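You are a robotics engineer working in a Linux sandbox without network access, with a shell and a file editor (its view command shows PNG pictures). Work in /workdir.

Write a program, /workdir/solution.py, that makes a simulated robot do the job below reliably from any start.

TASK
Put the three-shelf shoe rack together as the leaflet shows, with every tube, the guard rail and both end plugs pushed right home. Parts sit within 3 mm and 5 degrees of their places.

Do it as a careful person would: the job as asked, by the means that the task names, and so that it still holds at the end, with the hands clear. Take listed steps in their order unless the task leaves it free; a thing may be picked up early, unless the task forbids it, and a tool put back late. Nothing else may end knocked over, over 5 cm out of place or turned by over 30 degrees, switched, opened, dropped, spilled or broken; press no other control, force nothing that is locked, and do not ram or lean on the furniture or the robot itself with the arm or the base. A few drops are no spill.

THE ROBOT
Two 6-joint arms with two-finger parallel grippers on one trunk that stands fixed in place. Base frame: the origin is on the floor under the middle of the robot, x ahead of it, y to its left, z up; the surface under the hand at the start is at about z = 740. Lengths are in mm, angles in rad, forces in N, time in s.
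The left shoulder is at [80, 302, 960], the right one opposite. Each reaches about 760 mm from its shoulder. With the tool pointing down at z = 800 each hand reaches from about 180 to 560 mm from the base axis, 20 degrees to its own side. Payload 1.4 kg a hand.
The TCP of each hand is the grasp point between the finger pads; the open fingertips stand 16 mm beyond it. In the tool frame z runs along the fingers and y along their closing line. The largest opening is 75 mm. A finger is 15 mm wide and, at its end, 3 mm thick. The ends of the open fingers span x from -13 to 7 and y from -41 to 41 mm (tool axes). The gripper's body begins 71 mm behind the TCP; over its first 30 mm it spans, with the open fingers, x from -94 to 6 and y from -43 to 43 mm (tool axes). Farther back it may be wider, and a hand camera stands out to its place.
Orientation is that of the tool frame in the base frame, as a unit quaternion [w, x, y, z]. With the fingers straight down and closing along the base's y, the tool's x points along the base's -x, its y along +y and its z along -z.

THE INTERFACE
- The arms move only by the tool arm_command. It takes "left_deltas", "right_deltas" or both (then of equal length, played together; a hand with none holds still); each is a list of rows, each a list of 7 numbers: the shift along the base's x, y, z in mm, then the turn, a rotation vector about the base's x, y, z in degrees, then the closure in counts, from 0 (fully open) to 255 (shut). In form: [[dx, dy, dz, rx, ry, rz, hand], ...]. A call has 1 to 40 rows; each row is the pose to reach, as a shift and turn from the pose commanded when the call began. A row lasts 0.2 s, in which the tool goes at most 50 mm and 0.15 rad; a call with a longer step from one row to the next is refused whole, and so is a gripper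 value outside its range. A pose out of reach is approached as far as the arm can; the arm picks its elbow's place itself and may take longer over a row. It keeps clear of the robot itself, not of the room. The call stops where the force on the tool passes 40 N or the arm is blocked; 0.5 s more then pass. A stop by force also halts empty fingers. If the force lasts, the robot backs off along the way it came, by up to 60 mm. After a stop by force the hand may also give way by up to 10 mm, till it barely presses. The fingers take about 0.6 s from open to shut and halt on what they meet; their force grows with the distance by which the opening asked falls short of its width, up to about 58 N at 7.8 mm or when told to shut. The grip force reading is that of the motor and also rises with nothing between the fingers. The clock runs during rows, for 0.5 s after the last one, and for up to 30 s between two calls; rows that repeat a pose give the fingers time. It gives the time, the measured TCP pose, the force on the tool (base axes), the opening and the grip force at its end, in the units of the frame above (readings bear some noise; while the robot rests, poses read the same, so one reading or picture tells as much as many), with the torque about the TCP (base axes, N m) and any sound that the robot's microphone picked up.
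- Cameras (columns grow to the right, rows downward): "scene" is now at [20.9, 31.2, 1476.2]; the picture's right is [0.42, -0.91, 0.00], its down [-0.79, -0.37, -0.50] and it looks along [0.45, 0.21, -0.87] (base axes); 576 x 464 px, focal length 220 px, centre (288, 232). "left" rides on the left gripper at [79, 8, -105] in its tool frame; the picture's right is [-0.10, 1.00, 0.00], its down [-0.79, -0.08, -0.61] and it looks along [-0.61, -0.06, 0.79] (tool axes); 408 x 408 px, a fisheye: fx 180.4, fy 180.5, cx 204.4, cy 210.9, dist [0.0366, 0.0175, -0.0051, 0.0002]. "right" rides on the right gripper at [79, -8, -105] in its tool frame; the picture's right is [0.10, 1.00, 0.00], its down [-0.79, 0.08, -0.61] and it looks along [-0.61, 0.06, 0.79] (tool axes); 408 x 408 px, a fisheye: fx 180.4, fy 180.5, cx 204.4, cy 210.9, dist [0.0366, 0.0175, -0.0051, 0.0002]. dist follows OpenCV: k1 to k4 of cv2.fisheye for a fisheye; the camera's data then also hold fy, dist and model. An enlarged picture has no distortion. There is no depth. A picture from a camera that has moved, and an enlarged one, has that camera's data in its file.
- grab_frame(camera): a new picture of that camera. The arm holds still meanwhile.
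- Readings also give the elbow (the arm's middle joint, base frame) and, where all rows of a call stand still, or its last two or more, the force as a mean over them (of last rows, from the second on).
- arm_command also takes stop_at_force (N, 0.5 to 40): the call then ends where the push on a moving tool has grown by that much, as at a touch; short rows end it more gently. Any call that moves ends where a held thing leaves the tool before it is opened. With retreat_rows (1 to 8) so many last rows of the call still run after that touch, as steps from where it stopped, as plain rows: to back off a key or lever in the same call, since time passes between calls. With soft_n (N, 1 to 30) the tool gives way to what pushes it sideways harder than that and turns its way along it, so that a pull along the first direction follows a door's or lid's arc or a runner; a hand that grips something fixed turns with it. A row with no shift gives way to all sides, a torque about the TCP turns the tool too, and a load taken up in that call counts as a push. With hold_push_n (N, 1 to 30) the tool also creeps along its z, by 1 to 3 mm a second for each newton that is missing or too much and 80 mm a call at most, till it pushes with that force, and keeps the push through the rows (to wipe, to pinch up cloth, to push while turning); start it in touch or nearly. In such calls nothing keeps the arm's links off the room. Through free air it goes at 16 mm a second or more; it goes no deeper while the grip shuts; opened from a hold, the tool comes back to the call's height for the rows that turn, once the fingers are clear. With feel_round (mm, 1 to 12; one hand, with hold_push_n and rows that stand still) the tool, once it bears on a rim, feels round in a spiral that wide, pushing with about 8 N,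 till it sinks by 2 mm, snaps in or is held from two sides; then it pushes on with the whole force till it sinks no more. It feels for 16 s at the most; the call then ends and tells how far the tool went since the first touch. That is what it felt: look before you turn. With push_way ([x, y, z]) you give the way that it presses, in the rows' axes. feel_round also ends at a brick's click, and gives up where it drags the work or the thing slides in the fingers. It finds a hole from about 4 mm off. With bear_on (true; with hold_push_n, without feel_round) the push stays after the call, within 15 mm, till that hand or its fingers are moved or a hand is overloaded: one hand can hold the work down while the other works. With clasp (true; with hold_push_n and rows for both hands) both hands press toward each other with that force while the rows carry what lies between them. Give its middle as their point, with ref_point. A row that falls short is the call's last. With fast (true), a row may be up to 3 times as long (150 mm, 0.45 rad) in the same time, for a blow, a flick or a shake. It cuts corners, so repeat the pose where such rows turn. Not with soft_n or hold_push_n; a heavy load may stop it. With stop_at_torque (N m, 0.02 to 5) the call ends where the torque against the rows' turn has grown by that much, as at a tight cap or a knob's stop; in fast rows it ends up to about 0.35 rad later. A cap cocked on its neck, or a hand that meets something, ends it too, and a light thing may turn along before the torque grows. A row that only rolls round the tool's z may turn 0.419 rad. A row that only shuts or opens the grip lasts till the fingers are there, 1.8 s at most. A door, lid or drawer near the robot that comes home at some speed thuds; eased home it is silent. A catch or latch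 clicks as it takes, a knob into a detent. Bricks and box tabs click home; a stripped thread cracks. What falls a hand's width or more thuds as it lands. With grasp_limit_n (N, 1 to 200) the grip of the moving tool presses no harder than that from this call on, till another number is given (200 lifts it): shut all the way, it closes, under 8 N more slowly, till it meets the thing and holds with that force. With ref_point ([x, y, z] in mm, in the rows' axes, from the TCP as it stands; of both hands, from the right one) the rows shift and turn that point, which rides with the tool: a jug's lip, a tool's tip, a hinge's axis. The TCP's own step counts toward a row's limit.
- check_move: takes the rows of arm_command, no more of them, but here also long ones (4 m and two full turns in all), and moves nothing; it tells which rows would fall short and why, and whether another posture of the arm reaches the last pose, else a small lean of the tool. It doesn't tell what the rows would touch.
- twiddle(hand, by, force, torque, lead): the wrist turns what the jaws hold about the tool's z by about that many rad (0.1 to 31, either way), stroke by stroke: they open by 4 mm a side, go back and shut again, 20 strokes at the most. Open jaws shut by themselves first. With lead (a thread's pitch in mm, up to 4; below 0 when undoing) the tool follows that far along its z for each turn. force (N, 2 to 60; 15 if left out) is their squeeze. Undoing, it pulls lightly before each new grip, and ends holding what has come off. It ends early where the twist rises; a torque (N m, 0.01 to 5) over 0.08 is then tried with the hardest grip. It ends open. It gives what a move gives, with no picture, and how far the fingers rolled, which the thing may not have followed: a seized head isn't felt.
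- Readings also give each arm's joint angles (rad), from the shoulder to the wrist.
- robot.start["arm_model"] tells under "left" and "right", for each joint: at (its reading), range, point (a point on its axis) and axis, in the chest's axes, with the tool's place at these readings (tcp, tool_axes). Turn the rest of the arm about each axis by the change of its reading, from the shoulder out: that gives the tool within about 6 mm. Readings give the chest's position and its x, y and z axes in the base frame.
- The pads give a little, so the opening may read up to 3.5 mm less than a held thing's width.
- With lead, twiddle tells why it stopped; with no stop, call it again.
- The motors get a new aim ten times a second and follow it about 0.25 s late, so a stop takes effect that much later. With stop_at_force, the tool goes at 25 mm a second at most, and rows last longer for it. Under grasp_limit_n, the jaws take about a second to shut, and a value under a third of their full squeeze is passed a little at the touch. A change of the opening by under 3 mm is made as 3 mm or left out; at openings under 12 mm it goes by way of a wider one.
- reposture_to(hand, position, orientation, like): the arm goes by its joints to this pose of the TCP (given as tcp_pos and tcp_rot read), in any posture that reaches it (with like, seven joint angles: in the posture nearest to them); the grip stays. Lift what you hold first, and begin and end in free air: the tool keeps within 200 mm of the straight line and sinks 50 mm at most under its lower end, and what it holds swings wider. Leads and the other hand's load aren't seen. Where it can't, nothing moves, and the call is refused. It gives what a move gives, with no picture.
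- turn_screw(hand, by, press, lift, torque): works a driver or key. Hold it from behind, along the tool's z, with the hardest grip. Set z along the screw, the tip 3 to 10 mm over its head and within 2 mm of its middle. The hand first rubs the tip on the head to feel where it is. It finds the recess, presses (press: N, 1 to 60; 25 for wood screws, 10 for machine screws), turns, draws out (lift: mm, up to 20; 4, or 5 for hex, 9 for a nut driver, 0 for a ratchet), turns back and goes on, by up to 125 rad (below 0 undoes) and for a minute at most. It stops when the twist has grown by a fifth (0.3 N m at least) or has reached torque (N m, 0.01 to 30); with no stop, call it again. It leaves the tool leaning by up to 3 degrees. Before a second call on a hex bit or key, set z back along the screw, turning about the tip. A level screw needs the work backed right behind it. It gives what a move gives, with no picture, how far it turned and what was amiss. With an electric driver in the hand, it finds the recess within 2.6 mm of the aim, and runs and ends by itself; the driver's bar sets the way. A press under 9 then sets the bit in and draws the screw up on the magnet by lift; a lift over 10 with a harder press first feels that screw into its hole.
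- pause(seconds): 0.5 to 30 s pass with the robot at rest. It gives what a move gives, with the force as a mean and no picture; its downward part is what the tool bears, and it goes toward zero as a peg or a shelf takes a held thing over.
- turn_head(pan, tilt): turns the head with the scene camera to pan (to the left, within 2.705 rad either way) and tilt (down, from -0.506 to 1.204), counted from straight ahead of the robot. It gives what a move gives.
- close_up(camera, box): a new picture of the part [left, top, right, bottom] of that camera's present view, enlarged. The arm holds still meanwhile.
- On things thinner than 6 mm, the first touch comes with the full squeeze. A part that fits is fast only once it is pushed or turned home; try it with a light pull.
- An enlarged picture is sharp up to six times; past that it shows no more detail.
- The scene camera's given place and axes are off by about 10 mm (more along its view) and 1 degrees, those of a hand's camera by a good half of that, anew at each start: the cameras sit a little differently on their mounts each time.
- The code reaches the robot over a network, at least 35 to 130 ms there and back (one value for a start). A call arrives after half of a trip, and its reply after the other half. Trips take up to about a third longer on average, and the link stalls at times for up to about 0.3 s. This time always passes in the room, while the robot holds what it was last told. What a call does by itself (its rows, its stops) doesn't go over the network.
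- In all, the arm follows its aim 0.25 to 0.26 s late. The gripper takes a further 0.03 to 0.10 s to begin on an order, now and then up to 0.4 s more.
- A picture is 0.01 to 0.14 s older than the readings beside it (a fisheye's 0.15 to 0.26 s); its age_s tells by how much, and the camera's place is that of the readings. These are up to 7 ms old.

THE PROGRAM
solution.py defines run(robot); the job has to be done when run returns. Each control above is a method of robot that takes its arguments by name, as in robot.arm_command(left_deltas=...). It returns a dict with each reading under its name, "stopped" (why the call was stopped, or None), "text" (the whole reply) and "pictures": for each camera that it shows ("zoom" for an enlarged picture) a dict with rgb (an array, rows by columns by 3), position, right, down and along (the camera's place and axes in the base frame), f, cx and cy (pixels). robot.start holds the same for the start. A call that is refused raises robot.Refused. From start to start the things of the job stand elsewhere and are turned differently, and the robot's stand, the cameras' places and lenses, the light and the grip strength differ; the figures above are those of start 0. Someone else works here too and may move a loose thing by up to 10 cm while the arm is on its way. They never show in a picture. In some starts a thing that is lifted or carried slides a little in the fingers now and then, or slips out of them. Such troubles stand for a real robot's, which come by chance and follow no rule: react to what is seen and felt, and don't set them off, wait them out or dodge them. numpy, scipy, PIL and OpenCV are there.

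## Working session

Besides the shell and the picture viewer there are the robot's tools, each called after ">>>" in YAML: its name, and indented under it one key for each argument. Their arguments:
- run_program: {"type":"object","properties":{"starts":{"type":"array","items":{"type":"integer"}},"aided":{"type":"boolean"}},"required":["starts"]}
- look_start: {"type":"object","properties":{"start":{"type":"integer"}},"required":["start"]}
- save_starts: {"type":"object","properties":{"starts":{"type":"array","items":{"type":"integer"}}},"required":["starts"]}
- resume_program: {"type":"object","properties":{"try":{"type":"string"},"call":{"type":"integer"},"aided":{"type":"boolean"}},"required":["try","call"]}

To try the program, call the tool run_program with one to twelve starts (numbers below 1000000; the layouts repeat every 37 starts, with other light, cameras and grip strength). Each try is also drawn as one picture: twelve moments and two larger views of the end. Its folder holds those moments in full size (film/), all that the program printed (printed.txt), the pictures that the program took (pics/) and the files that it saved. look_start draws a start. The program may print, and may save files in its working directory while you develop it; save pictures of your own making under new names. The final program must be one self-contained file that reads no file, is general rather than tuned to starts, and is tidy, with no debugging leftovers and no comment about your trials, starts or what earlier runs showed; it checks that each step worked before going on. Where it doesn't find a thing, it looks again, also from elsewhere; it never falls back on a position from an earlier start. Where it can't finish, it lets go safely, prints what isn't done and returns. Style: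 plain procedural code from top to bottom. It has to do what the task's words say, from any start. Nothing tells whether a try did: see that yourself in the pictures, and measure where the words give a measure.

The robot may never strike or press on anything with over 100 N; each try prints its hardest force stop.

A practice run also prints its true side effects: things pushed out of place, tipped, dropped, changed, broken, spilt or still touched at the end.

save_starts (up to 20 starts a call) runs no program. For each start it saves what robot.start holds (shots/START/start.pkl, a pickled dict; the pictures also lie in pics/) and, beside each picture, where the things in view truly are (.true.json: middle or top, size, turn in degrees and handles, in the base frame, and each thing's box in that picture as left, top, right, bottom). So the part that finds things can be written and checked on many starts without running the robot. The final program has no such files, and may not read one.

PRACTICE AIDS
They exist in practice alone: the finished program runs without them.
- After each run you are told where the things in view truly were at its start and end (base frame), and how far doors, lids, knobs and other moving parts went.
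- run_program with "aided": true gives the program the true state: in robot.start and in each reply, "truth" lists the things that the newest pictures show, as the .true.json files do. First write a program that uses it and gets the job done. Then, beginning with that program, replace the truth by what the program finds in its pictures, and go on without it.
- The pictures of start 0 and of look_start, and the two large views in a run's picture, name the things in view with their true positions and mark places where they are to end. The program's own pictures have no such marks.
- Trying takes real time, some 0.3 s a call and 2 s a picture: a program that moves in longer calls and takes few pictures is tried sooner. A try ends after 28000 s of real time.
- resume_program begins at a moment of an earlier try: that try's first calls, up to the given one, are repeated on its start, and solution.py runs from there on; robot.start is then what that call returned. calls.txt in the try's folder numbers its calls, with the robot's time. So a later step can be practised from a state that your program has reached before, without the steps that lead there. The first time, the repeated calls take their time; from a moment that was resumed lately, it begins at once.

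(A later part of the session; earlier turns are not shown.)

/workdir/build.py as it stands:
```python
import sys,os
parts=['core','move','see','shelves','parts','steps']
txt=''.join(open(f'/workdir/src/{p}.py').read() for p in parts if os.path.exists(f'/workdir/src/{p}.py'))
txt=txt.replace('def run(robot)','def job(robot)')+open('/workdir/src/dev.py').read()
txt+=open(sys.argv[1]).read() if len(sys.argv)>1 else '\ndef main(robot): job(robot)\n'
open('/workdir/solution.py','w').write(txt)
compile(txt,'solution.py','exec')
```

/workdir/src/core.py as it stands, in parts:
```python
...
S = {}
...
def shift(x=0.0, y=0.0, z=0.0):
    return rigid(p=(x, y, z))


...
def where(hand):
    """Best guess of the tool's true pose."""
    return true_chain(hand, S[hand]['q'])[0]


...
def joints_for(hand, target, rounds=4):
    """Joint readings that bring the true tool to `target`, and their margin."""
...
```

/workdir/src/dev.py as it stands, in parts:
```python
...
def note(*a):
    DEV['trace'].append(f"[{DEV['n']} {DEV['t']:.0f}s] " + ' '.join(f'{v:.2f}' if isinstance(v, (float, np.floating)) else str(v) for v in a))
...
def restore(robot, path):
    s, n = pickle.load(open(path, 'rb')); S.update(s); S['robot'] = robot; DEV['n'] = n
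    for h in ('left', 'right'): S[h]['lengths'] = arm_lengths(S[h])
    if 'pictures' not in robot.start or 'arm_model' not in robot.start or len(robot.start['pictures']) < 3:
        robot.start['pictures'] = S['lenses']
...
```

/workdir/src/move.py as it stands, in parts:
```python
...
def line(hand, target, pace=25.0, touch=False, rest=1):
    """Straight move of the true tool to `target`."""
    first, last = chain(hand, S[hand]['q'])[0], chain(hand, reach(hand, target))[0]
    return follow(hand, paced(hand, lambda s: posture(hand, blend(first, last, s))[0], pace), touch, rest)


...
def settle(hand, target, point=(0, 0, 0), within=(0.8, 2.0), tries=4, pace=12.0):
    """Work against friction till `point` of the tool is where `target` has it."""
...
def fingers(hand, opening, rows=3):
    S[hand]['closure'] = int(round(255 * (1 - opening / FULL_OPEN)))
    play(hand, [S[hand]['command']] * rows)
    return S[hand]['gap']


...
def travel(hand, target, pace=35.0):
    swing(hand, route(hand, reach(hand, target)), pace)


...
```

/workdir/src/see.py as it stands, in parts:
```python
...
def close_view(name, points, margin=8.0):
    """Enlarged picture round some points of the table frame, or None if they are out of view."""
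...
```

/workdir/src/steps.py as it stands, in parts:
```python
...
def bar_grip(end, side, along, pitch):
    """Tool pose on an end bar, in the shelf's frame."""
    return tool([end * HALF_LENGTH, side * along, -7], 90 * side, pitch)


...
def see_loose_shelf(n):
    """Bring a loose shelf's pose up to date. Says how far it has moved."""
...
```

```bash
cd /workdir && sed -n 480,1113p src/steps.py | head -c 29000
```

```text
    map_things()
    back_off('left')


def see_post(level, k):
    """Where the top of the tube in socket k is, if that shows, and whether its shaft shows."""
    T, skip = post_top(level, k), [('post', level, k), *named('wall')]
    picture = close_view('scene', put(T, [[0, 0, 0], [0, 0, -60]]), 20)
    belief = dict(T=T, cov=spread([2, 2, 0.05], 0.3))
    top = belief['T'][:3, 3] if see_mouth(belief, picture, np.zeros(3), TUBE_MOUTH, skip) else None
    shaft = see_sides(belief, picture, [0, 0, -8], [0, 0, -40], TUBE_RADIUS, skip)
    told('post', belief, T)  # DEV
    return top, shaft


def count_posts(level):
    """Bring up to date which sockets of a shelf hold a tube."""
    for k in range(4):
        top, shaft = see_post(level, k)
        if top is not None and shaft and (level, k) not in S['posts']:
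            S['posts'].append((level, k))
        if top is None and not shaft and (level, k) in S['posts']:
            S['posts'].remove((level, k))
    map_things()


def place_tubes(level):
    for k in [k for end in ends_from_right(level) for k in end_sockets(level, end)[::-1]]:
        if (level, k) not in S['posts']:
            place_tube(level, k)
    park('left')
    see_rack()
    count_posts(level)
    if len(S['posts']) < 4 * level + 4:
        raise Failed('a tube does not stand in its socket')


# ---------------------------------------------------------------- the panels

PANEL_LOAD = 0.6, np.array([0, 0, -60.0]), np.insert(grid(-112, 112, -112, -10, 17).reshape(-1, 3)[:, [0, 2, 1]], 3, 10, axis=1)
NEAR_SLEEVE, FAR_SLEEVE = np.array([-HALF_WIDTH, 0, 0]), np.array([HALF_WIDTH, 0, 0])
SLEEVE_DOWN = np.array([0, 0, -PANEL_HEIGHT])
SLEEVE_WIDTH = (12.0, 17.0)
PANEL_HOVER = 22.0


def panel_between(near, far):
    """Pose of an upright panel whose sleeves' lower ends are at these points."""
    return flat(*(near + far) / 2 - SLEEVE_DOWN, np.arctan2(*(far - near)[1::-1]))


def see_standing_panel(n):
    """Exact pose of a panel on the board, which may lean."""
    T, skip = S['panels'][n], named('panel')
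    picture = close_view('scene', put(T, [NEAR_SLEEVE, FAR_SLEEVE, NEAR_SLEEVE + SLEEVE_DOWN]), 20)
    belief = dict(T=T, cov=spread([2, 2, 0.5], [4, 0.1, 1]))
    seen = [see_mouth(belief, picture, sleeve, SLEEVE_MOUTH, skip) for sleeve in (NEAR_SLEEVE, FAR_SLEEVE)]
    see_sides(belief, picture, NEAR_SLEEVE - 12 * UP, NEAR_SLEEVE - 100 * UP, SLEEVE_RADIUS, list(S['boxes']))
    told('standing', belief, T)  # DEV
    if not any(seen):
        raise Failed('a panel is no longer where it was')
    return belief['T']


def plan_panel(seat):
    """Which panel to take, and the tool's pose in its frame, for a panel that is to sit at `seat`.
    The outer panels go first: only the inner ones allow the flat grip that the upper level needs."""
    hover = shift(z=TUBE_LENGTH - SOCKET_DEPTH + PANEL_HOVER) @ seat
    rows = [T[0, 3] for T in S['panels']]
    wanted = (min if len(rows) == 3 else max)(rows, default=0)

    def rate(option, least):
        n, G = option
        T = S['panels'][n]
        placing = ease('left', [hover @ G, seat @ G, seat @ G @ shift(z=-45)], 26, skip=named('post'), least=least)
        return min(placing, ease('left', [T @ G, shift(z=38) @ T @ G], 26, skip=named('panel'), least=least)) if placing > least else -9

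    grips = [(abs(pitch - 45) / 300 + depth / 400 - yaw / 100, tool(NEAR_SLEEVE - depth * UP, yaw, pitch) @ shift(z=yaw / 4))
             for pitch in range(20, 70, 5) for depth in (13, 35, 50, 62) for yaw in (0, -6, -11, -15)]
    best, worth = easiest([(cost + abs(wanted - T[0, 3]) / 80, (n, G)) for n, T in enumerate(S['panels']) for cost, G in grips], rate, -0.5)
    if best is None:
        raise Failed('no panel is found that can be brought to the rack')
    note('plan panel', best[0], np.degrees(np.arcsin(-best[1][2, 2])), np.degrees(np.arctan2(best[1][1, 2], best[1][0, 2])), best[1][:3, 3], worth)  # DEV
    return best


def see_panel_over(near):
    """Measure the held panel against the top of the near tube."""
    T, skip = held_at('left'), named('post')
    close = close_view('left', [near, put(T, NEAR_SLEEVE - 60 * UP)], 14)
    whole = close_view('scene', put(T, [NEAR_SLEEVE - 30 * UP, FAR_SLEEVE, NEAR_SLEEVE + SLEEVE_DOWN, FAR_SLEEVE + SLEEVE_DOWN]), 25)
    sight_mouth('left', close, near, TUBE_MOUTH)
    belief = held_belief('left', [2.5, 2, 2.5], [1, 1.5, 1])
    T = belief['T']  # DEV
    see_sides(belief, close, NEAR_SLEEVE - 115 * UP, NEAR_SLEEVE - 60 * UP, SLEEVE_RADIUS, skip)
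    see_end(belief, close, NEAR_SLEEVE + SLEEVE_DOWN, -UP, SLEEVE_RADIUS, skip)
    add_arm_doubt(belief, 'left')
    see_mouth(belief, whole, FAR_SLEEVE, SLEEVE_MOUTH, skip)
    for sleeve in (NEAR_SLEEVE, FAR_SLEEVE):
        see_sides(belief, whole, sleeve - 115 * UP, sleeve - 12 * UP, SLEEVE_RADIUS, skip)
    see_end(belief, whole, NEAR_SLEEVE + SLEEVE_DOWN, -UP, SLEEVE_RADIUS, skip)
    told('panel', belief, T, NEAR_SLEEVE + SLEEVE_DOWN, FAR_SLEEVE + SLEEVE_DOWN)  # DEV
    seen_held('left', belief['T'])
    held_truth('panel', [0, 0, -61])  # DEV


def slide_panel_on(near, far):
    """Thread the held panel's sleeves over two tubes, the near one first."""
    level_pose = panel_between(near, far)
    tilted = about(near, level_pose[:3, 1] * -0.03) @ level_pose
    for _ in range(3):
        see_panel_over(near)
        tip = put(S['left']['held']['pose'], NEAR_SLEEVE + SLEEVE_DOWN)
        line('left', tool_for('left', shift(z=6) @ tilted), 8)
        e = settle('left', tool_for('left', shift(z=4) @ tilted), tip, within=(0.6, 2))
        note('panel above', e, put(held_at('left'), FAR_SLEEVE + SLEEVE_DOWN) - far)  # DEV
        for depth, pose in ((6, tilted), (25, level_pose)):
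            line('left', tool_for('left', shift(z=-depth) @ pose), 3, touch=True)
            note('panel down', depth, put(held_at('left'), NEAR_SLEEVE + SLEEVE_DOWN) - near, put(held_at('left'), FAR_SLEEVE + SLEEVE_DOWN) - far)  # DEV
        if put(held_at('left'), [NEAR_SLEEVE + SLEEVE_DOWN, FAR_SLEEVE + SLEEVE_DOWN])[:, 2].max() < near[2] - 15:
            return
        line('left', tool_for('left', shift(z=PANEL_HOVER) @ level_pose), 8)
    raise Failed('a panel does not go over its tubes')


def panel_seat(level, end):
    return panel_between(*[socket(level, k) for k in end_sockets(level, end)])


def panel_height(level, end):
    """How far the panel at one end of a shelf is above its seat, or None if none shows there."""
    T, skip = panel_seat(level, end), list(S['boxes'])
    picture = close_view('scene', put(T, [NEAR_SLEEVE, FAR_SLEEVE, NEAR_SLEEVE + SLEEVE_DOWN]), 25)
    belief = dict(T=T, cov=spread([1, 1, 4], 0.4))
    seen = see_sides(belief, picture, NEAR_SLEEVE - 110 * UP, NEAR_SLEEVE - 12 * UP, SLEEVE_RADIUS, skip)
    seen &= see_end(belief, picture, NEAR_SLEEVE + SLEEVE_DOWN, -UP, SLEEVE_RADIUS, skip)
    note('  blue', blueness(picture, put(T, NEAR_SLEEVE - np.outer(np.linspace(10, 110, 30), UP))))  # DEV
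    told('wall', belief, T)  # DEV
    return belief['T'][2, 3] - T[2, 3] if seen else None


def take_panel(seat):
    n, G = plan_panel(seat)
    T = see_standing_panel(n)
    grip('left', T, T @ G, 26, 38, SLEEVE_WIDTH, lambda: rod_is_there(T @ shift(*NEAR_SLEEVE), SLEEVE_RADIUS, named('panel')))
    del S['panels'][n]
    take_up('left', T, PANEL_LOAD)
    line('left', shift(z=35) @ T @ G, 10)
    rise('left', 115, 25)


def place_panel(level, end):
    seat, tops = panel_seat(level, end), [(k, see_post(level, k)[0]) for k in end_sockets(level, end)]
    near, far = [post_top(level, k)[:3, 3] if top is None else top for k, top in tops]
    if not S['left']['held']:
        take_panel(seat)
    travel('left', tool_for('left', shift(z=PANEL_HOVER) @ panel_between(near, far)))
    slide_panel_on(near, far)
    line('left', tool_for('left', shift(z=-3) @ seat), 15, touch=True)
    note('panel seated', (put(held_at('left'), [NEAR_SLEEVE, FAR_SLEEVE]) - put(seat, [NEAR_SLEEVE, FAR_SLEEVE])).ravel())  # DEV
    let_go('left', 26)
    S['walls'].append((level, end))
    map_things()
    back_off('left')
    park('left')
    see_rack()
    panel_height(level, end)


def place_panels(level):
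    for end in ends_from_right(level):
        if (level, end) not in S['walls']:
            place_panel(level, end)


# ---------------------------------------------------------------- the upper shelves

def see_loose_shelf(n):
    """Bring a loose shelf's pose up to date. Says how far it has moved."""
    old = S['loose'][n]
    new = find_shelf_near(old)
    S['loose'][n] = new
    map_things()
    return np.linalg.norm(put(new, SOCKETS) - put(old, SOCKETS), axis=1).max()


def see_held_shelf(hand, rough=False):
    T = see_shelf(held_at(hand), spread(12, 3), rough)
    if T is None and not rough:
        return see_held_shelf(hand, True)
    if T is not None:
        note('held shelf', twist(inv(held_at(hand)) @ T) * [1, 1, 1, 57.3, 57.3, 57.3])  # DEV
        seen_held(hand, T)
    return T is not None


def shelf_seat(level):
    return shift(z=PITCH) @ S['rack'][level - 1]


def corner_misses(T, target):
    return put(T, SOCKETS) - put(target, SOCKETS)


def lift_shelf(hand, G):
    """Take the next loose shelf by an end bar and lift it off the table."""
    T = S['loose'][0]
    grip(hand, T, T @ G, 28, 40, BAR_WIDTH, lambda: see_loose_shelf(0) < 3)
    del S['loose'][0]
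    take_up(hand, T, SHELF_LOAD)
    line(hand, tool_for(hand, shift(z=3) @ T), 2)
    line(hand, tool_for(hand, shift(z=60) @ T), 12)
    see_held_shelf(hand, True)


def fetch_shelf(grips, rate_placing):
    """Lift the next loose shelf with the right hand and pass it to the left one, on the same end bar."""
    T, side = S['loose'][0], np.sign(S['rack'][0][0, 1])
    picks = [(abs(pitch - 80) / 300, bar_grip(end, side, 78, pitch)) for end in (-1, 1) for pitch in (75, 80, 85)]
    giving, worth = easiest(picks, lambda G, least: ease('right', [T @ G, shift(z=120) @ T @ G], 28, skip=[('loose', 0)], least=least), -0.2)
    if giving is None:
        raise Failed('neither hand can take the shelf')
    taking, w2 = easiest([(cost, G) for cost, G in grips if G[0, 3] * giving[0, 3] > 0 and side * G[1, 3] <= -60], rate_placing)
    note('fetch', twist(giving), worth, twist(taking), np.degrees(np.arcsin(-taking[2, 2])), w2)  # DEV
    approach = shift(y=-10 * side, z=35) @ taking
    meeting = meeting_place('right', giving, taking, SHELF_LOAD, 28, approach)
    lift_shelf('right', giving)
    hand_over('right', meeting, taking, 28, approach, BAR_WIDTH, see_held_shelf, shift(z=RIM_Z - TABLE_Z))


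def lower_shelf(level):
    """Set the held shelf on the four tubes below it, so that every corner goes down."""
    seat = shelf_seat(level)
    above = shift(z=SOCKET_DEPTH + 6) @ seat
    for _ in range(3):
        for _ in range(5):
            see_held_shelf('left')
            misses = corner_misses(held_at('left'), above)
            note('shelf misses', misses.T.ravel())  # DEV
            if np.abs(misses[:, :2]).max() < 1.5 and np.abs(misses[:, 2]).max() < 3:
                break
            line('left', tool_for('left', above), min(8, 0.5 + np.abs(misses).max() / 3))
        line('left', tool_for('left', shift(z=8) @ seat), 2.5, touch=True)
        S['left']['held']['weight'] = 0
        line('left', tool_for('left', shift(z=-6) @ seat), 2.5, touch=True)
        see_held_shelf('left')
        misses = corner_misses(held_at('left'), seat)
        note('shelf down', misses.T.ravel())  # DEV
        if misses[:, 2].max() < 10:
            return
        line('left', tool_for('left', shift(z=15) @ above), 4)
    raise Failed('a shelf does not go onto its tubes')


def take_shelf(hover, seat):
    if not S['loose']:
        raise Failed('a shelf is not to be found')
    see_loose_shelf(0)
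    T = S['loose'][0]
    grips = [(abs(along + 30) / 400 + abs(pitch - 40) / 300, bar_grip(end, np.sign(seat[0, 1]), along, pitch)) for end in (-1, 1)
             for along in range(-70, 40, 10) for pitch in range(15, 66, 5)]

    def rate_placing(G, least):
        return ease('left', [hover @ G, seat @ G], 28, least=least)

    def rate_direct(G, least):
        return min(rate_placing(G, least), ease('left', [T @ G, shift(z=60) @ T @ G], 28, skip=[('loose', 0), 'table'], least=least))

    G, worth = easiest(grips, rate_direct, -0.3)
    if G is not None: note('shelf grip', twist(G), np.degrees(np.arcsin(-G[2, 2])), worth)  # DEV
    if G is None:
        fetch_shelf(grips, rate_placing)
    else:
        lift_shelf('left', G)


def seat_shelf(level):
    """Check that every corner of a shelf is right down on its tube, and press on one that is not."""
    for _ in range(4):
        park('left')
        T = see_shelf(S['rack'][level], spread(10, 2))
        if T is None:
            raise Failed('a shelf is not where it was put')
        heights = corner_misses(T, S['rack'][level])[:, 2]
        note('shelf sits', corner_misses(T, S['rack'][level]).T.ravel())  # DEV
        if heights.max() < 2.5:
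            return
        press_on(put(T, SOCKETS[heights.argmax()]), 15)
    raise Failed('a shelf does not go right down')


def place_shelf(level):
    if len(S['rack']) == level:
        seat = shelf_seat(level)
        hover = shift(z=SOCKET_DEPTH + 30) @ seat
        if not S['left']['held']:
            take_shelf(hover, seat)
        travel('left', tool_for('left', hover), 22)
        lower_shelf(level)
        let_go('left', 28)
        S['rack'].append(seat)
        map_things()
        draw_away('left', 35 * UP - 20 * where('left')[:3, 2], 12)
    seat_shelf(level)


# ---------------------------------------------------------------- the guard rail

RAIL_LOAD = 0.6, np.array([0, 0, -10.0]), np.array([[x, 0, 0, 8.0] for x in range(-200, 201, 20)]
                                                   + [[end * HALF_LENGTH, 0, z, 8] for end in (-1, 1) for z in range(-70, 0, 15)])
RAIL_TIPS = np.array([[-HALF_LENGTH, 0, -RAIL_HEIGHT], [HALF_LENGTH, 0, -RAIL_HEIGHT]])


def see_rail(belief, lowest, skip):
    """Work the rail's bar, and its legs down to `lowest` under it, into a belief. Gives the picture of each leg that was seen."""
    pictures = [None, None]
    for n in (1, 0):
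        tip, top = RAIL_TIPS[n], RAIL_TIPS[n] * [1, 1, 0]
        picture = close_view('scene', put(belief['T'], [top, tip - 15 * UP, 0.5 * top]), 25)
        see_sides(belief, picture, 0.45 * top, 0.85 * top, TUBE_RADIUS, skip)
        if see_sides(belief, picture, top - 30 * UP, top - (lowest - 2) * UP, TUBE_RADIUS, skip):
            pictures[n] = picture
            if lowest == RAIL_HEIGHT:
                see_end(belief, picture, tip, -UP, TUBE_RADIUS, skip, plain=True)
    return pictures


def see_held_rail(hand, lowest=RAIL_HEIGHT):
    belief = held_belief(hand, 2.5, 1.5)
    T = belief['T']  # DEV
    pictures = see_rail(belief, lowest, named('rack'))
    told('held rail', belief, T, *RAIL_TIPS)  # DEV
    seen_held(hand, belief['T'])
    return pictures


def far_sockets():
    return np.array([socket(2, end_sockets(2, end)[1]) for end in ends_from_right(2)])


def rail_seat(mouths):
    return flat(*mouths.mean(0) + (RAIL_HEIGHT - SOCKET_DEPTH) * UP, np.arctan2(*(mouths[1] - mouths[0])[1::-1]))


def insert_rail():
    mouths, taken = far_sockets(), S['left']['held']
    for _ in range(4):
        for _ in range(5):
            S['left']['held'] = taken
            for mouth, picture in zip(mouths, see_held_rail('left')):
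                seen, score = find_ring(picture, picture['from'], mouth, 5, *SOCKET_MOUTH[:3]) if picture else (mouth, 0)
                note('  mouth', seen - mouth, score)  # DEV
                mouth[:] = seen if score > SOCKET_MOUTH[3] else mouth
            seat = rail_seat(mouths)
            above = shift(z=SOCKET_DEPTH + 8) @ seat
            misses = put(held_at('left'), RAIL_TIPS) - put(above, RAIL_TIPS)
            note('rail misses', misses.ravel())  # DEV
            if np.abs(misses[:, :2]).max() < 1.5 and np.abs(misses[:, 2]).max() < 3.5:
                break
            line('left', tool_for('left', above), min(8, 0.5 + np.abs(misses).max() / 3))
        line('left', tool_for('left', shift(z=4) @ seat), 2.5, touch=True)
        depths = (mouths - put(held_at('left'), RAIL_TIPS))[:, 2]
        note('rail half', (put(held_at('left'), RAIL_TIPS) - mouths).ravel())  # DEV
        if depths.min() > 3:
            line('left', tool_for('left', shift(z=-8) @ seat), 4, touch=True)
            press('left', -5 * UP, hold=2)
            note('rail down', (put(held_at('left'), RAIL_TIPS) - mouths).ravel())  # DEV
            return
        line('left', tool_for('left', shift(z=6) @ above), 5)
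    raise Failed('the rail does not go into its sockets')


def see_standing_rail():
    """Bring the pose of the rail on the board up to date. Says how far it has moved."""
    old = S['rail']
    belief = dict(T=old, cov=spread([12, 3, 1], [1.5, 0.1, 1]))
    seen = see_rail(belief, RAIL_HEIGHT - 20, ['rail'])
    told('rail stands', belief, old)  # DEV
    if not any(seen):
        raise Failed('the rail is not to be seen')
    S['rail'] = belief['T']
    map_things()
    return np.linalg.norm(S['rail'][:3, 3] - old[:3, 3])


def take_rail(hover, seat):
    """Lift the rail with the right hand and pass it to the left one, which takes the middle of its bar."""
    if S['rail'] is None:
        raise Failed('the rail is not to be found')
    see_standing_rail()
    T = S['rail']
    grips = [(abs(pitch - 10) / 300 + beyond / 100, tool(np.zeros(3), -90, pitch, 90) @ shift(z=-beyond)) for pitch in (0, 5, 10, 15) for beyond in (0, 5)]
    taking, worth = easiest(grips, lambda G, least: ease('left', [hover @ G, seat @ G], 26, least=least))
    picks = [(along / 600 + abs(pitch - 60) / 300, tool([-along, 0, 0], 0, pitch)) for along in range(110, 171, 15) for pitch in range(40, 91, 10)]
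    giving, w2 = easiest(picks, lambda G, least: ease('right', [T @ G, shift(z=100) @ T @ G], 26, skip=['rail'], least=least))
    note('rail grips', twist(taking), worth, giving[:3, 3], np.degrees(np.arcsin(-giving[2, 2])), w2)  # DEV
    approach = taking @ shift(z=-45)
    meeting = meeting_place('right', giving, taking, RAIL_LOAD, 26, approach)
    grip('right', T, T @ giving, 26, 40, TUBE_WIDTH, lambda: see_standing_rail() < 5)
    S['rail'] = None
    take_up('right', T, RAIL_LOAD)
    line('right', tool_for('right', shift(z=35) @ T), 8)
    rise('right', 70, 20)
    hand_over('right', meeting, taking, 26, approach, TUBE_WIDTH, see_held_rail, rigid(turn([np.pi / 2, 0, 0]), 16 * UP))


def rail_heights():
    """How far the legs of the rail on the rack are above their seats, or None if it does not show there."""
    seat = rail_seat(far_sockets())
    belief = dict(T=seat, cov=spread([1, 0.5, 5], [1, 1.5, 0.1]))
    seen = see_rail(belief, RAIL_HEIGHT - SOCKET_DEPTH - 3, list(S['boxes']))
    told('guard', belief, seat, *RAIL_TIPS)  # DEV
    return (put(belief['T'], RAIL_TIPS) - put(seat, RAIL_TIPS))[:, 2] if any(seen) else None


def place_rail():
    if S['guard'] is None:
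        see_rack()
        seat = rail_seat(far_sockets())
        hover = shift(z=SOCKET_DEPTH + 16) @ seat
        if not S['left']['held']:
            take_rail(hover, seat)
        travel('left', tool_for('left', hover), 25)
        insert_rail()
        line('left', shift(z=0.5) @ where('left'), 5, touch=True)
        let_go('left', 26)
        S['guard'] = seat
        map_things()
        back_off('left')
    park('left')
    see_rack()
    rail_heights()


# ---------------------------------------------------------------- the plugs

PLUG_LOAD = 0.05, np.zeros(3), np.array([[0, 0, -8, 8.0], [0, 0, -20, 5]])
PLUG_TIP = np.array([0, 0, -PLUG_LENGTH])
PLUG_STEM = PLUG_LENGTH - PLUG_HEAD
PLUG_WIDTH = (12.5, 15.6)


def plug_seating(mouth, pitch, least=-9.0):
    """Best tool pose that seats a plug, held at this pitch, in the socket at `mouth`, and its worth."""
    out, view = bearing('left', mouth), np.degrees(np.arctan2(*(mouth - S['scene'][:3, 3])[1::-1]))
    places = [(abs(yaw) / 300 + max(0, 30 - abs(out + yaw - view)) / 100, corner_at(mouth + 2 * UP, out + yaw, pitch)) for yaw in range(-48, 49, 12)]
    return easiest(places, lambda G, least: ease('left', [G, shift(z=PLUG_STEM + 14) @ G], 28, skip=named('rack'), least=least), least)


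def plan_plug(T, mouth):
    """Tool pose that grips the plug at T by its head, so that it can be seated at `mouth`."""
    plans = {}

    def rate(pitch, least):
        picks = [(abs(yaw) / 400, corner_at(T[:3, 3] - (PLUG_HEAD - 2) * UP, bearing('left', T[:3, 3]) + yaw, pitch)) for yaw in range(-75, 76, 15)]
        plans[pitch], picking = easiest(picks, lambda G, least: ease('left', [G, shift(z=30) @ G], 28, skip=['board'], least=least), least)
        place, placing = plug_seating(mouth, pitch, least)
        return -9 if plans[pitch] is None or place is None else min(picking, placing)

    pitch, worth = easiest([(abs(pitch - 48) / 300, pitch) for pitch in range(33, 76, 3)], rate, -0.3)
    if pitch is None:
        raise Failed('no plug can be brought to a socket')
    note('plan plug', pitch, worth)  # DEV
    return plans[pitch]


def see_standing_plug(T):
    belief = dict(T=T, cov=spread([2.5, 2.5, 0.01], 0.01))
    seen = see_plug(belief, close_view('scene', [T[:3, 3]], 25), list(S['boxes']))
    told('plug', belief, T)  # DEV
    return belief['T'] if seen else T


def plug_is_there(T):
    """Check a standing plug with the hand's camera, and let the arm learn from it."""
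    picture = close_view('left', put(T, [[0, 0, 0], PLUG_TIP]), 16)
    belief = dict(T=T, cov=spread(2.7, 0.01))
    there = see_plug(belief, picture, ['board'])
    if there:
        learn_point('left', picture, put(T, -PLUG_HEAD * UP), put(belief['T'], -PLUG_HEAD * UP))
    told('there', belief, T)  # DEV
    return there


def see_plug_over(mouth):
    T, skip = held_at('left'), named('rack')
    near = close_view('left', [mouth - 3 * UP, T[:3, 3]], 14)
    sight_mouth('left', near, mouth, SOCKET_MOUTH)
    belief = held_belief('left', [1.5, 1, 1.5], [0.5, 3, 0.5])
    T = belief['T']  # DEV
    see_sides(belief, near, PLUG_TIP + 2 * UP, PLUG_TIP + 10 * UP, TUBE_RADIUS, skip)
    see_end(belief, near, -PLUG_HEAD * UP, -UP, PLUG_RADIUS, skip)
    told('held plug', belief, T, PLUG_TIP)  # DEV
    seen_held('left', belief['T'])
    held_truth('plug', [0, 0, -12.5])  # DEV


def insert_plug(mouth):
    for offset in ((0, 0), (0, 0), (3, 0), (-3, 0), (0, 3), (0, -3)):
        see_plug_over(mouth)
        tip = put(S['left']['held']['pose'], PLUG_TIP)
        at_mouth = shift(*mouth + [*offset, 0] - put(where('left'), tip)) @ where('left')
        line('left', shift(z=7) @ at_mouth, 5)
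        e = settle('left', shift(z=5) @ at_mouth, tip)
        line('left', shift(z=-PLUG_STEM - 4) @ at_mouth, 3, touch=True)
        depth = mouth[2] - put(where('left'), tip)[2]
        note('insert', e, put(where('left'), tip) - mouth)  # DEV
        if depth > 4:
            return
        line('left', shift(z=14) @ at_mouth, 6)
    raise Failed('a plug does not go into its socket')


def take_plug(mouth):
    if not S['plugs']:
        raise Failed('a plug is not to be found')
    n = int(np.argmin([misses_at(T) for T in S['plugs']]))
    T = see_standing_plug(S['plugs'][n])
    grip('left', T, plan_plug(T, mouth), 28, 30, PLUG_WIDTH, lambda: plug_is_there(T))
    del S['plugs'][n]
    take_up('left', T, PLUG_LOAD)
    line('left', shift(z=30) @ where('left'), 8)


def plug_height(mouth):
    """How far the plug in a socket is above its seat, or None if none shows there."""
    T = shift(*mouth + PLUG_HEAD * UP)
    picture = close_view('scene', [mouth, T[:3, 3]], 22)
    belief = dict(T=T, cov=spread([0.7, 0.7, 4], 0.01))
    seen = see_plug(belief, picture, list(S['boxes']))
    see_end(belief, picture, np.zeros(3), UP, PLUG_RADIUS, list(S['boxes']))
    told('cap', belief, T)  # DEV
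    return belief['T'][2, 3] - T[2, 3] if seen else None


def place_plug(end):
    mouth = socket(2, end_sockets(2, end)[0])
    if not S['left']['held']:
        take_plug(mouth)
    place, _ = plug_seating(mouth, np.degrees(np.arcsin(-S['left']['held']['pose'][2, 2])))
    travel('left', shift(z=PLUG_STEM + 14) @ place)
    insert_plug(mouth)
    line('left', shift(z=0.5) @ where('left'), 5, touch=True)
    let_go('left', 28)
    S['caps'].append(end)
    line('left', shift(z=25) @ place, 8)
    press_on(mouth + PLUG_HEAD * UP, 10)
    park('left')
    see_rack()
    plug_height(socket(2, end_sockets(2, end)[0]))


def place_plugs():
    S['plugs'] = find_plugs(board_pictures(), S['board'], 2 - len(S['caps']) - in_hand(PLUG_LOAD))
    for end in ends_from_right(2):
        if end not in S['caps']:
            place_plug(end)


# ---------------------------------------------------------------- the whole job

def clear_hands():
    """Take both hands out of the way, opening an empty one that is close to something."""
    for hand in ('right', 'left'):
        arm = S[hand]
        if hand == 'right' and arm['held']:
            put_down(hand)
        if not arm['held'] and clearance(hand, arm['q'], arm['gap']) < 25 or not arm['held'] and arm['closure'] == 255:
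            fingers(hand, 30)
            back_off(hand, 50)
        park(hand)


def find_loose_shelves():
    """Look for the shelves that are neither in the rack nor in a hand."""
    count = 3 - len(S['rack']) - in_hand(SHELF_LOAD)
    if count:
        guesses = [T for T in search_print(whole_view('scene'), RIM_Z) if off_rack(T[:3, 3])]
        found = [see_shelf_on(T, RIM_Z, rough=True) for T in guesses[:count]]
        S['loose'] = sorted((levelled(T) for T in found if T is not None), key=lambda T: -T[1, 3])


def take_stock():
    """After a mishap, look anew where everything is."""
    clear_hands()
    see_rack()
    level = len(S['rack']) - 1
    find_loose_shelves()
    if level < 2:
        count_posts(level)
        look_at_board()
    elif S['guard'] is None and not in_hand(RAIL_LOAD):
        S['rail'] = find_bar(board_pictures(), (S['board'][0] - 100, S['board'][1] + 10), np.mean(S['board'][2:]) - 13)
    map_things()


def carry_out(step, *arguments):
    """Work at a step of the leaflet, taking stock after every mishap."""
    for attempt in range(6):
        try:
            if attempt:
                take_stock()
            return step(*arguments)
        except Failed as mishap:
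            note('MISHAP', mishap)  # DEV
            last = mishap
    raise last


def run(robot):
    S.update(robot=robot, lenses=robot.start['pictures'], boxes={})
    for hand in ('left', 'right'):
        start_arm(hand)
    steps = [('the base shelf', bring_base_near),
             ('the lower tubes', place_tubes, 0), ('the lower panels', place_panels, 0), ('the middle shelf', place_shelf, 1),
             ('the upper tubes', place_tubes, 1), ('the upper panels', place_panels, 1), ('the top shelf', place_shelf, 2),
             ('the guard rail', place_rail), ('the end plugs', place_plugs)]
    try:
        get_ready()
        check('ready')  # DEV
        while steps:
            carry_out(*steps[0][1:])
            check(steps[0][0].split(' ', 1)[1].replace(' ', '_'))  # DEV
            del steps[0]
        print('The rack is put together.')
    except Failed as mishap:
        print(f"Stopped, as {mishap}. Not done: {', '.join(step[0] for step in steps)}.")
    for hand in ('left', 'right'):
        try:
            if S[hand]['held']:
                put_down(hand)
            park(hand)
        except Failed as mishap:
            print(f'The {hand} hand stays where it is, as {mishap}.')
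```

View /workdir/start0/pics/000_scene.png

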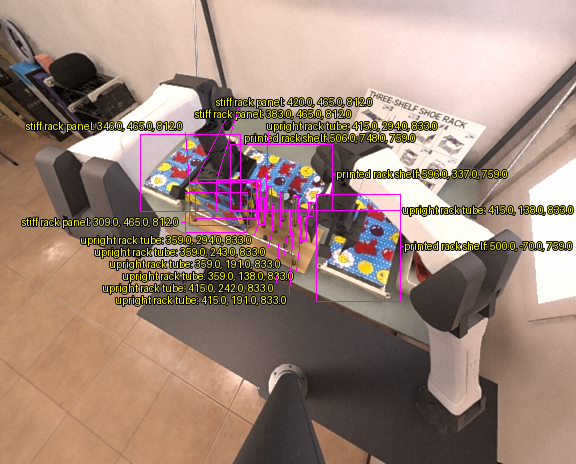

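```bash
cd /workdir && cat o2.py tr.sh tmp/v1.py; ls runs | tail -12; nproc
```

```text
# offline access to the program's functions
import sys,os,pickle
src=''.join(open(f'/workdir/src/{p}.py').read() for p in ['core','move','see','shelves','parts','steps'] if os.path.exists(f'/workdir/src/{p}.py'))
exec(src.replace('def run(robot)','def job(robot)')); exec(open('/workdir/src/dev.py').read())
from PIL import Image
def load_state(p):
    S.update(pickle.load(open('/workdir/runs/'+p,'rb'))[0])
    for h in ('left','right'): S[h]['lengths']=arm_lengths(S[h])
def tile(ims,cols,out='/workdir/tmp/a.png'):
    h=max(i.shape[0] for i in ims);w=max(i.shape[1] for i in ims)
    M=np.zeros((h*((len(ims)+cols-1)//cols),w*cols,3),np.uint8)
    for k,i in enumerate(ims):
        if i.ndim==2: i=np.dstack([i]*3)
        M[k//cols*h:k//cols*h+i.shape[0],k%cols*w:k%cols*w+i.shape[1]]=np.clip(i,0,255)
    Image.fromarray(M).save(out)
import json,glob
def pics(run):
    """pictures of a run, in order, with call number n, C (camera-from-table), tool poses"""
    log=pickle.load(open(f'/workdir/runs/{run}/log.pkl','rb'))
    es=[e for e in log if 'pic' in e]
    fs=sorted(glob.glob(f'/workdir/runs/{run}/pics/*.png'),key=lambda f:int(os.path.basename(f).split('_')[0]))
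    fs=[f for f in fs if not os.path.basename(f).startswith('000')]
    fs=fs[len(fs)-len(es):]
    out=[]
    for e,f in zip(es,fs):
        p=dict(e['pic']);p['rgb']=np.array(Image.open(f).convert('RGB'));p['n']=e['n'];p['C']=p['from']=e.get('C');p['tool']=e.get('tool');p['file']=f;p['truth']=e.get('truth');out.append(p)
    return out
def load_log(run): return pickle.load(open(f'/workdir/runs/{run}/log.pkl','rb'))
def mark(p,P,im=None,col=(0,255,0),r=2,C=None):
    im=p['rgb'].copy() if im is None else im
    for u in pixels(p,put(p['C'] if C is None else C,np.reshape(P,(-1,3)))):
        if np.abs(u).max()<5000: cv2.circle(im,tuple(int(round(v*16-8)) for v in u),int(r*16),col,1,cv2.LINE_AA,4)
    return im
def outline(p,T,z0,z1,r,im,col=(0,255,0),C=None):
    C=p['C'] if C is None else C
    X=C@T;e=inv(X)[:3,3];side=unit(np.cross([0,0,1],e))
    for s in (-1,1): mark(p,put(T,np.linspace([0,0,z0],[0,0,z1],14)+s*r*side),im,col,0.5,C)
    a=np.linspace(0,6.28,16)
    for z in (z0,z1): mark(p,put(T,np.c_[r*np.cos(a),r*np.sin(a),a*0+z]),im,col,0.5,C)
    return im
def show(run,a,b,h='left'):
    load_state(run+'/end.pkl')
    for e in load_log(run):
        if a<=e['n']<=b and 'r' in e and h+'_deltas' in e['rows']:
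            c=e['cmd0'][h]; s=np.array(e['rows'][h+'_deltas']); C=rigid(turn(np.radians(s[3:6]))@c[:3,:3], c[:3,3]+s[:3])
            q=np.array(e['r'][h+'_joint angles'])[JOINTS]
            print(e['n'],true_chain(h,q)[0][:3,3].round(1),'lag',(e['r'][h+'_tcp_pos']-C[:3,3]).round(1),'F',e['r'][h+'_contact_force'],'dq',((posture(h,C)[0]-q)*1000).round(),'miss',e.get('miss',np.zeros(3))[:3].round(1),'gap',e['r'][h+'_finger_gap'],'q',q)
#!/bin/bash
# tr.sh run-prefix [grep -v pattern]
for d in /workdir/runs/$1*; do echo == $(basename $d); grep -v "see_shelf\|search\|locate\|stops so far: [0-9]*'\]${2:+\|$2}" $d/trace.txt | sed 's/np.float64//g; s/  */ /g' | cut -c1-${W:-330}; done
exec(open('/workdir/o2.py').read())
run=sys.argv[1]; ns=[int(a) for a in sys.argv[4:]]; cols=int(sys.argv[2]); size=int(sys.argv[3])
ims=[]
for p in pics(run):
    if p['n'] in ns:
        s=size/max(p['rgb'].shape[:2]); im=cv2.resize(p['rgb'],None,fx=s,fy=s,interpolation=cv2.INTER_AREA)
        cv2.putText(im,str(p['n']),(3,14),0,0.5,(0,255,0),1); ims.append(im)
tile(ims,cols)
034_start7
035_start8
036_start8
037_start1
037_start7
038_start1
039_start1
040_start1
041_start39
041_start42
041_start49
041_start53
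2
```

```bash
cd /workdir && grep -n "MISHAP\|failed\|fetch\|meeting\|missed by\|taking\|  !" runs/041_start49/trace.txt | cut -c1-220 | head -50; echo; grep -n "MISHAP\|failed\|fetch\|meeting\|missed by\|taking\|  !" runs/041_start39/trace.txt | cut -c1-220 | head -50; cat tmp/f5.py
```

```text
21:[44 56s]   missed by left [ 0.88 -0.06  4.27] [-0.13 -0.38  0.21]
23:[47 61s]   missed by left [-1.16  0.06 -4.72] [-0.09  0.4  -0.56]
25:[50 64s]   missed by left [ 3.28 -1.92  2.11] [-0.29 -0.27  0.02]
80:[188 288s]   missed by left [ 2.53 -1.3   3.73] [-0.33 -0.32  0.27]
95:[213 331s]   missed by left [ 2.94 -1.62  3.93] [-0.35 -0.31  0.17]
131:[268 430s]   missed by left [ 0.01 -0.65 -4.08] [-0.12  0.37 -0.31]
135:[272 433s]   missed by left [ 1.4  -0.9   5.27] [ 0.05 -0.13  0.35]
154:[325 523s]   missed by left [-1.07 -0.49  3.84] [-0.11 -0.43  0.15]
197:[403 645s] fetch [-211.4    78.     -7.     -2.08    2.08    0.27] 0.87 [-211.4   -60.     -7.     -1.52    1.52    0.97] 25.00 0.88
198:[403 645s] meeting [ 280. -100.  980.] -10.00 0.91
200:[410 660s] grip failed 28.20 [1.35 0.82 7.8 ]
201:[412 662s] MISHAP the fingers do not get hold of a part
213:[427 671s] fetch [-211.4    78.     -7.     -2.08    2.08    0.27] 0.87 [-211.4   -60.     -7.     -1.52    1.52    0.97] 25.00 0.88
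214:[427 671s] meeting [ 280. -100.  980.] -10.00 0.91
216:[433 687s] grip failed 28.20 [1.03 2.09 7.19]
217:[435 690s] MISHAP the fingers do not get hold of a part
229:[450 698s] fetch [-211.4    78.     -7.     -2.08    2.08    0.27] 0.87 [-211.4   -60.     -7.     -1.52    1.52    0.97] 25.00 0.88
230:[450 698s] meeting [ 280. -100.  980.] -10.00 0.91
232:[454 712s] grip failed 28.50 [2.48 1.63 5.35]
233:[456 715s] MISHAP the fingers do not get hold of a part
245:[471 723s] fetch [-211.4    78.     -7.     -2.08    2.08    0.27] 0.87 [-211.4   -60.     -7.     -1.52    1.52    0.97] 25.00 0.88
246:[471 723s] meeting [ 280. -100.  980.] -10.00 0.91
248:[476 738s] grip failed 28.20 [-1.23  0.59  7.39]
249:[478 741s] MISHAP the fingers do not get hold of a part
261:[493 749s] fetch [-211.4    78.     -7.     -2.08    2.08    0.27] 0.87 [-211.4   -60.     -7.     -1.52    1.52    0.97] 25.00 0.88
262:[493 749s] meeting [ 280. -100.  980.] -10.00 0.91
264:[498 764s] grip failed 28.20 [1.63 0.77 7.01]
265:[500 767s] MISHAP the fingers do not get hold of a part
277:[515 775s] fetch [-211.4    78.     -7.     -2.08    2.08    0.27] 0.87 [-211.4   -60.     -7.     -1.52    1.52    0.97] 25.00 0.88
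278:[515 775s] meeting [ 280. -100.  980.] -10.00 0.91
280:[520 790s] grip failed 28.20 [-0.13  1.7   8.94]
281:[522 793s] MISHAP the fingers do not get hold of a part

84:[189 281s]   missed by left [-1.93  1.06 -4.71] [ 0.25  0.86 -0.14]
99:[215 324s]   missed by left [-2.2  -0.67 -5.15] [-0.79  0.7   0.22]
124:[244 376s]   missed by left [ 0.84  2.07 -4.69] [-0.03  0.37 -0.21]
178:[374 585s]   missed by left [ 0.02  0.19 -4.67] [0.37 0.67 0.15]
187:[383 597s] MISHAP a part is no longer where it was
209:[419 646s]   missed by left [ 0.34  0.3  -5.27] [-0.67  0.79  0.1 ]
215:[423 650s] fetch [-211.4    78.     -7.     -2.08    2.08    0.27] 0.85 [-211.4   -60.     -7.     -1.64    1.64    0.86] 35.00 0.91
216:[423 650s] meeting [280. -60. 980.] -10.00 0.79
218:[429 666s] grip failed 27.50 [1.02 0.93 7.28]
219:[431 668s] MISHAP the fingers do not get hold of a part
231:[446 677s] fetch [-211.4    78.     -7.     -2.08    2.08    0.27] 0.85 [-211.4   -60.     -7.     -1.64    1.64    0.86] 35.00 0.91
232:[446 677s] meeting [280. -60. 980.] -10.00 0.79
236:[459 712s]   missed by right [ 4.25 30.71  7.54] [ 6.16 -2.9   2.9 ]
239:[465 726s] taking [ 0.3  -0.    1.71]
240:[468 735s]   missed by right [ -4.68 -22.98  -6.31] [-4.73  2.7  -3.09]
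241:[469 738s]   missed by right [-2.6  -6.81  0.78] [-1.15  0.58  0.29]
251:[479 763s]   missed by left [ 0.01  1.88 -4.88] [ 0.28  0.57 -0.07]
258:[484 767s] meeting [ 360.  -20. 1020.] -10.00 0.96
261:[502 807s] taking [-0.09 -0.71  0.85]
291:[557 900s]   ! arm_command None ['heard: thud']
exec(open('/workdir/o2.py').read())
import time
def lift_shelf(*a): return False
def see_rack(): return 0
def see_loose_shelf(n): return 0
def park(h): pass
for dx,dr in ((0,0),(-50,-50),(-100,-88),(-150,-138)):
    load_state('024_start7/base.pkl')
    S['loose']=[shift(x=dx)@T for T in S['loose']]
    S['rail']=shift(x=dx)@S['rail']; S['rack']=[shift(x=dr,y=40*(dx<-60))@T for T in S['rack']]; S['board']=np.array(S['board'])+[dx,dx,0,0]
    S['work']=np.array(S['work'])+[dx,dx,0,0]
    S['tubes']=[];S['panels']=[];S['posts']=[(l,k) for l in (0,1) for k in range(4)];S['walls']=[(l,e) for l in (0,1) for e in (-1,1)]
    S['rack'].append(shelf_seat(1)); del S['loose'][0]; map_things()
    t=time.time(); DEV['trace']=[]
    try: place_shelf(2)
    except Failed as e: print(e)
    print('layout',dx,round(time.time()-t,1),*DEV['trace'],sep='\n')
```

```bash
cd /workdir && cat tmp/f4.py tmp/f9.py tmp/f10.py; ls runs/041_start49; ls shots | head -30
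```

```text
exec(open('/workdir/o2.py').read())
import time
for dx,dr in ((0,0),(-50,-50),(-100,-88),(-150,-138)):
    load_state('024_start7/base.pkl')
    for kind in ('panels','tubes','loose'): S[kind]=[shift(x=dx)@T for T in S[kind]]
    S['rail']=shift(x=dx)@S['rail']; S['rack']=[shift(x=dr,y=40*(dx<-60))@T for T in S['rack']]; S['board']=np.array(S['board'])+[dx,dx,0,0]; map_things()
    print('layout',dx)
    for level in (0,1):
      for k in [k for end in ends_from_right(level) for k in end_sockets(level, end)[::-1]]:
        t=time.time()
        try: n,G,depth,place=plan_tube(level,k)
        except Failed: print('fail'); continue
        print('  ',np.round(S['tubes'][n][:2,3]-[dx,0]),round(np.degrees(np.arctan2(G[1,2],G[0,2]))),DEV['trace'][-1][7:],round(time.time()-t,1)); del S['tubes'][n]; S['posts'].append((level,k)); map_things()
      for end in ends_from_right(level):
        ks=end_sockets(level,end); seat=panel_between(*[socket(level,k) for k in ks]); t=time.time()
        try: n,G=plan_panel(seat)
        except Failed: print('fail'); continue
        print('  ',round(S['panels'][n][0,3]-dx),DEV['trace'][-1][7:],round(time.time()-t,1),end='')
        for P in (S['panels'][n]@G, shift(z=169)@seat@G): e=ease('left',[P],26,skip=named('panel')+named('post')); print('   ',round(e,2),round(joints_for('left',P)[1],2),S['nearest'],end='')
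        print(); del S['panels'][n]; S['walls'].append((level,end)); map_things()
      S['rack'].append(shelf_seat(level+1)); del S['loose'][0]; map_things()
exec(open('/workdir/o2.py').read())
import time
def grip(*a): return False
def see_rack(): return 0
def see_rail(*a): return 0
def park(h): pass
for dx,dr in ((0,0),(-50,-50),(-100,-88),(-150,-138)):
    load_state('037_start7/base.pkl')
    S['loose']=[]
    S['rail']=shift(x=dx)@S['rail']; S['rack']=[shift(x=dr,y=40*(dx<-60))@T for T in S['rack']]; S['board']=np.array(S['board'])+[dx,dx,0,0]
    S['work']=np.array(S['work'])+[dx,dx,0,0]
    S['tubes']=[];S['panels']=[];S['posts']=[(l,k) for l in (0,1) for k in range(4)];S['walls']=[(l,e) for l in (0,1) for e in (-1,1)]
    S['rack'].append(shelf_seat(1)); S['rack'].append(shelf_seat(2)); map_things()
    t=time.time(); DEV['trace']=[]
    try: place_rail()
    except Failed as e: print(e)
    print('layout',dx,round(time.time()-t,1),*DEV['trace'][1:],sep='\n')
exec(open('/workdir/o2.py').read())
import time
load_state('038_start1/rail.pkl'); map_things()
P=[p for p in pics('038_start1') if p['n']>481]
pl=find_plugs(P,S['board'],2); print(DEV['trace'])
for dx,dr in ((0,0),(-50,-55),(-100,-95),(-150,-138)):
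    load_state('037_start7/base.pkl')
    S['loose']=[]
    S['rail']=None; S['rack']=[shift(x=dr,y=40*(dx<-60))@T for T in S['rack']]; S['board']=np.array(S['board'])+[dx,dx,0,0]
    S['work']=np.array(S['work'])+[dx,dx,0,0]
    S['tubes']=[];S['panels']=[];S['posts']=[(l,k) for l in (0,1) for k in range(4)];S['walls']=[(l,e) for l in (0,1) for e in (-1,1)]
    S['rack'].append(shelf_seat(1)); S['rack'].append(shelf_seat(2)); map_things()
    t=time.time(); DEV['trace']=[]
    for y in (180,260):
      for end in ends_from_right(2):
        try: plan_plug(shift(*put(S['true'],[359+dx,y,778])),socket(2,end_sockets(2,end)[0]))
        except Failed as e: note(e)
    print('layout',dx,round(time.time()-t,1),*[l[6:] for l in DEV['trace']])
base_shelf.pkl
calls.txt
end.pkl
film
film.png
log.pkl
lower_panels.pkl
lower_tubes.pkl
middle_shelf.pkl
pics
printed.txt
ready.pkl
solution.py
trace.txt
upper_panels.pkl
upper_tubes.pkl
0
1
10
11
12
13
14
15
16
17
18
19
2
3
4
5
6
7
8
9
```

```bash
cd /workdir && cat > e25.py <<'EOF'
def main(robot):
    restore(robot, '/workdir/runs/041_start49/upper_panels.pkl')
    see_loose_shelf(0)
    T, side = S['loose'][0], np.sign(S['rack'][0][0, 1])
    fingers('right', 28, 2)
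    for along, pitch in ((78, 80), (70, 75), (55, 80), (78, 60)):
        G = T @ bar_grip(-1, side, along, pitch)
        if joints_for('right', G)[1] < -0.02: note('no reach', along, pitch); continue
        travel('right', shift(z=40) @ G)
        settle('right', shift(z=40) @ G, within=(1.2, 3))
        close_view('right', [G[:3, 3]], 45)
        line('right', G, 10, touch=True)
        note('try', along, pitch, where('right')[:3, 3] - G[:3, 3], S['right']['force'], joints_for('right', G)[1])
        close_view('right', [G[:3, 3]], 45)
        close_view('scene', [G[:3, 3]], 50)
        line('right', shift(z=40) @ G, 15)
EOF
python3 build.py e25.py
```

```text
(no output)
```

>>> resume_program:
  try: "041_start49"
  call: 402
  aided: true

```text
start 49: the program ran to its end; ended at 680 s after 30 calls; force stops 0; side effects: none; picture: runs/042_start49/film.png
truly, at the start (base frame, mm): printed rack shelf middle [664.0, 364.0, 759.0], turned -88.0 degrees; printed rack shelf middle [555.0, 771.0, 759.0], turned 2.0 degrees; printed rack shelf middle [536.0, -66.0, 759.0], turned -1.0 degrees; upright rack tube middle [411.0, 291.0, 833.0], turned -91.0 degrees; upright rack tube middle [410.0, 240.0, 833.0], turned -91.0 degrees; upright rack tube middle [409.0, 188.0, 833.0], turned -91.0 degrees; upright rack tube middle [408.0, 135.0, 833.0], turned -91.0 degrees; upright rack tube middle [467.0, 290.0, 833.0], turned -91.0 degrees; upright rack tube middle [466.0, 238.0, 833.0], turned -91.0 degrees; upright rack tube middle [465.0, 186.0, 833.0], turned -91.0 degrees; upright rack tube middle [464.0, 134.0, 833.0], turned -91.0 degrees; stiff rack panel middle [365.0, 463.0, 812.0], turned -91.0 degrees; stiff rack panel middle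 [402.0, 462.0, 812.0], turned -91.0 degrees; stiff rack panel middle [439.0, 461.0, 812.0], turned -91.0 degrees; stiff rack panel middle [476.0, 461.0, 812.0], turned -91.0 degrees; rack end plug middle [361.0, 258.0, 766.0], turned -91.0 degrees
truly, at the end (base frame, mm): printed rack shelf middle [630.0, 297.0, 759.0], turned -91.0 degrees; printed rack shelf middle [631.0, 298.0, 926.0], turned -91.0 degrees; printed rack shelf middle [536.0, -66.0, 759.0], turned -1.0 degrees; upright rack tube middle [741.0, 84.0, 842.0], turned -119.0 degrees; upright rack tube middle [749.0, 507.0, 842.0], turned -76.0 degrees; upright rack tube middle [514.0, 88.0, 1009.0], turned -99.0 degrees; upright rack tube middle [741.0, 84.0, 1009.0], turned -127.0 degrees; upright rack tube middle [513.0, 88.0, 842.0], turned -100.0 degrees; upright rack tube middle [521.0, 511.0, 842.0], turned -1.0 degrees; upright rack tube middle [522.0, 511.0, 1009.0], turned -63.0 degrees; upright rack tube middle [749.0, 507.0, 1009.0], turned -98.0 degrees; stiff rack panel middle [635.0, 509.0, 839.0], turned 179.0 degrees; stiff rack panel middle [636.0, 509.0, 1006.0], turned 179.0 degrees; stiff rack panel middle [628.0, 86.0, 1006.0], turned 179.0 degrees; stiff rack panel middle [628.0, 86.0, 839.0], turned 179.0 degrees; rack end plug middle [360.0, 258.0, 766.0], turned -91.0 degrees
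```

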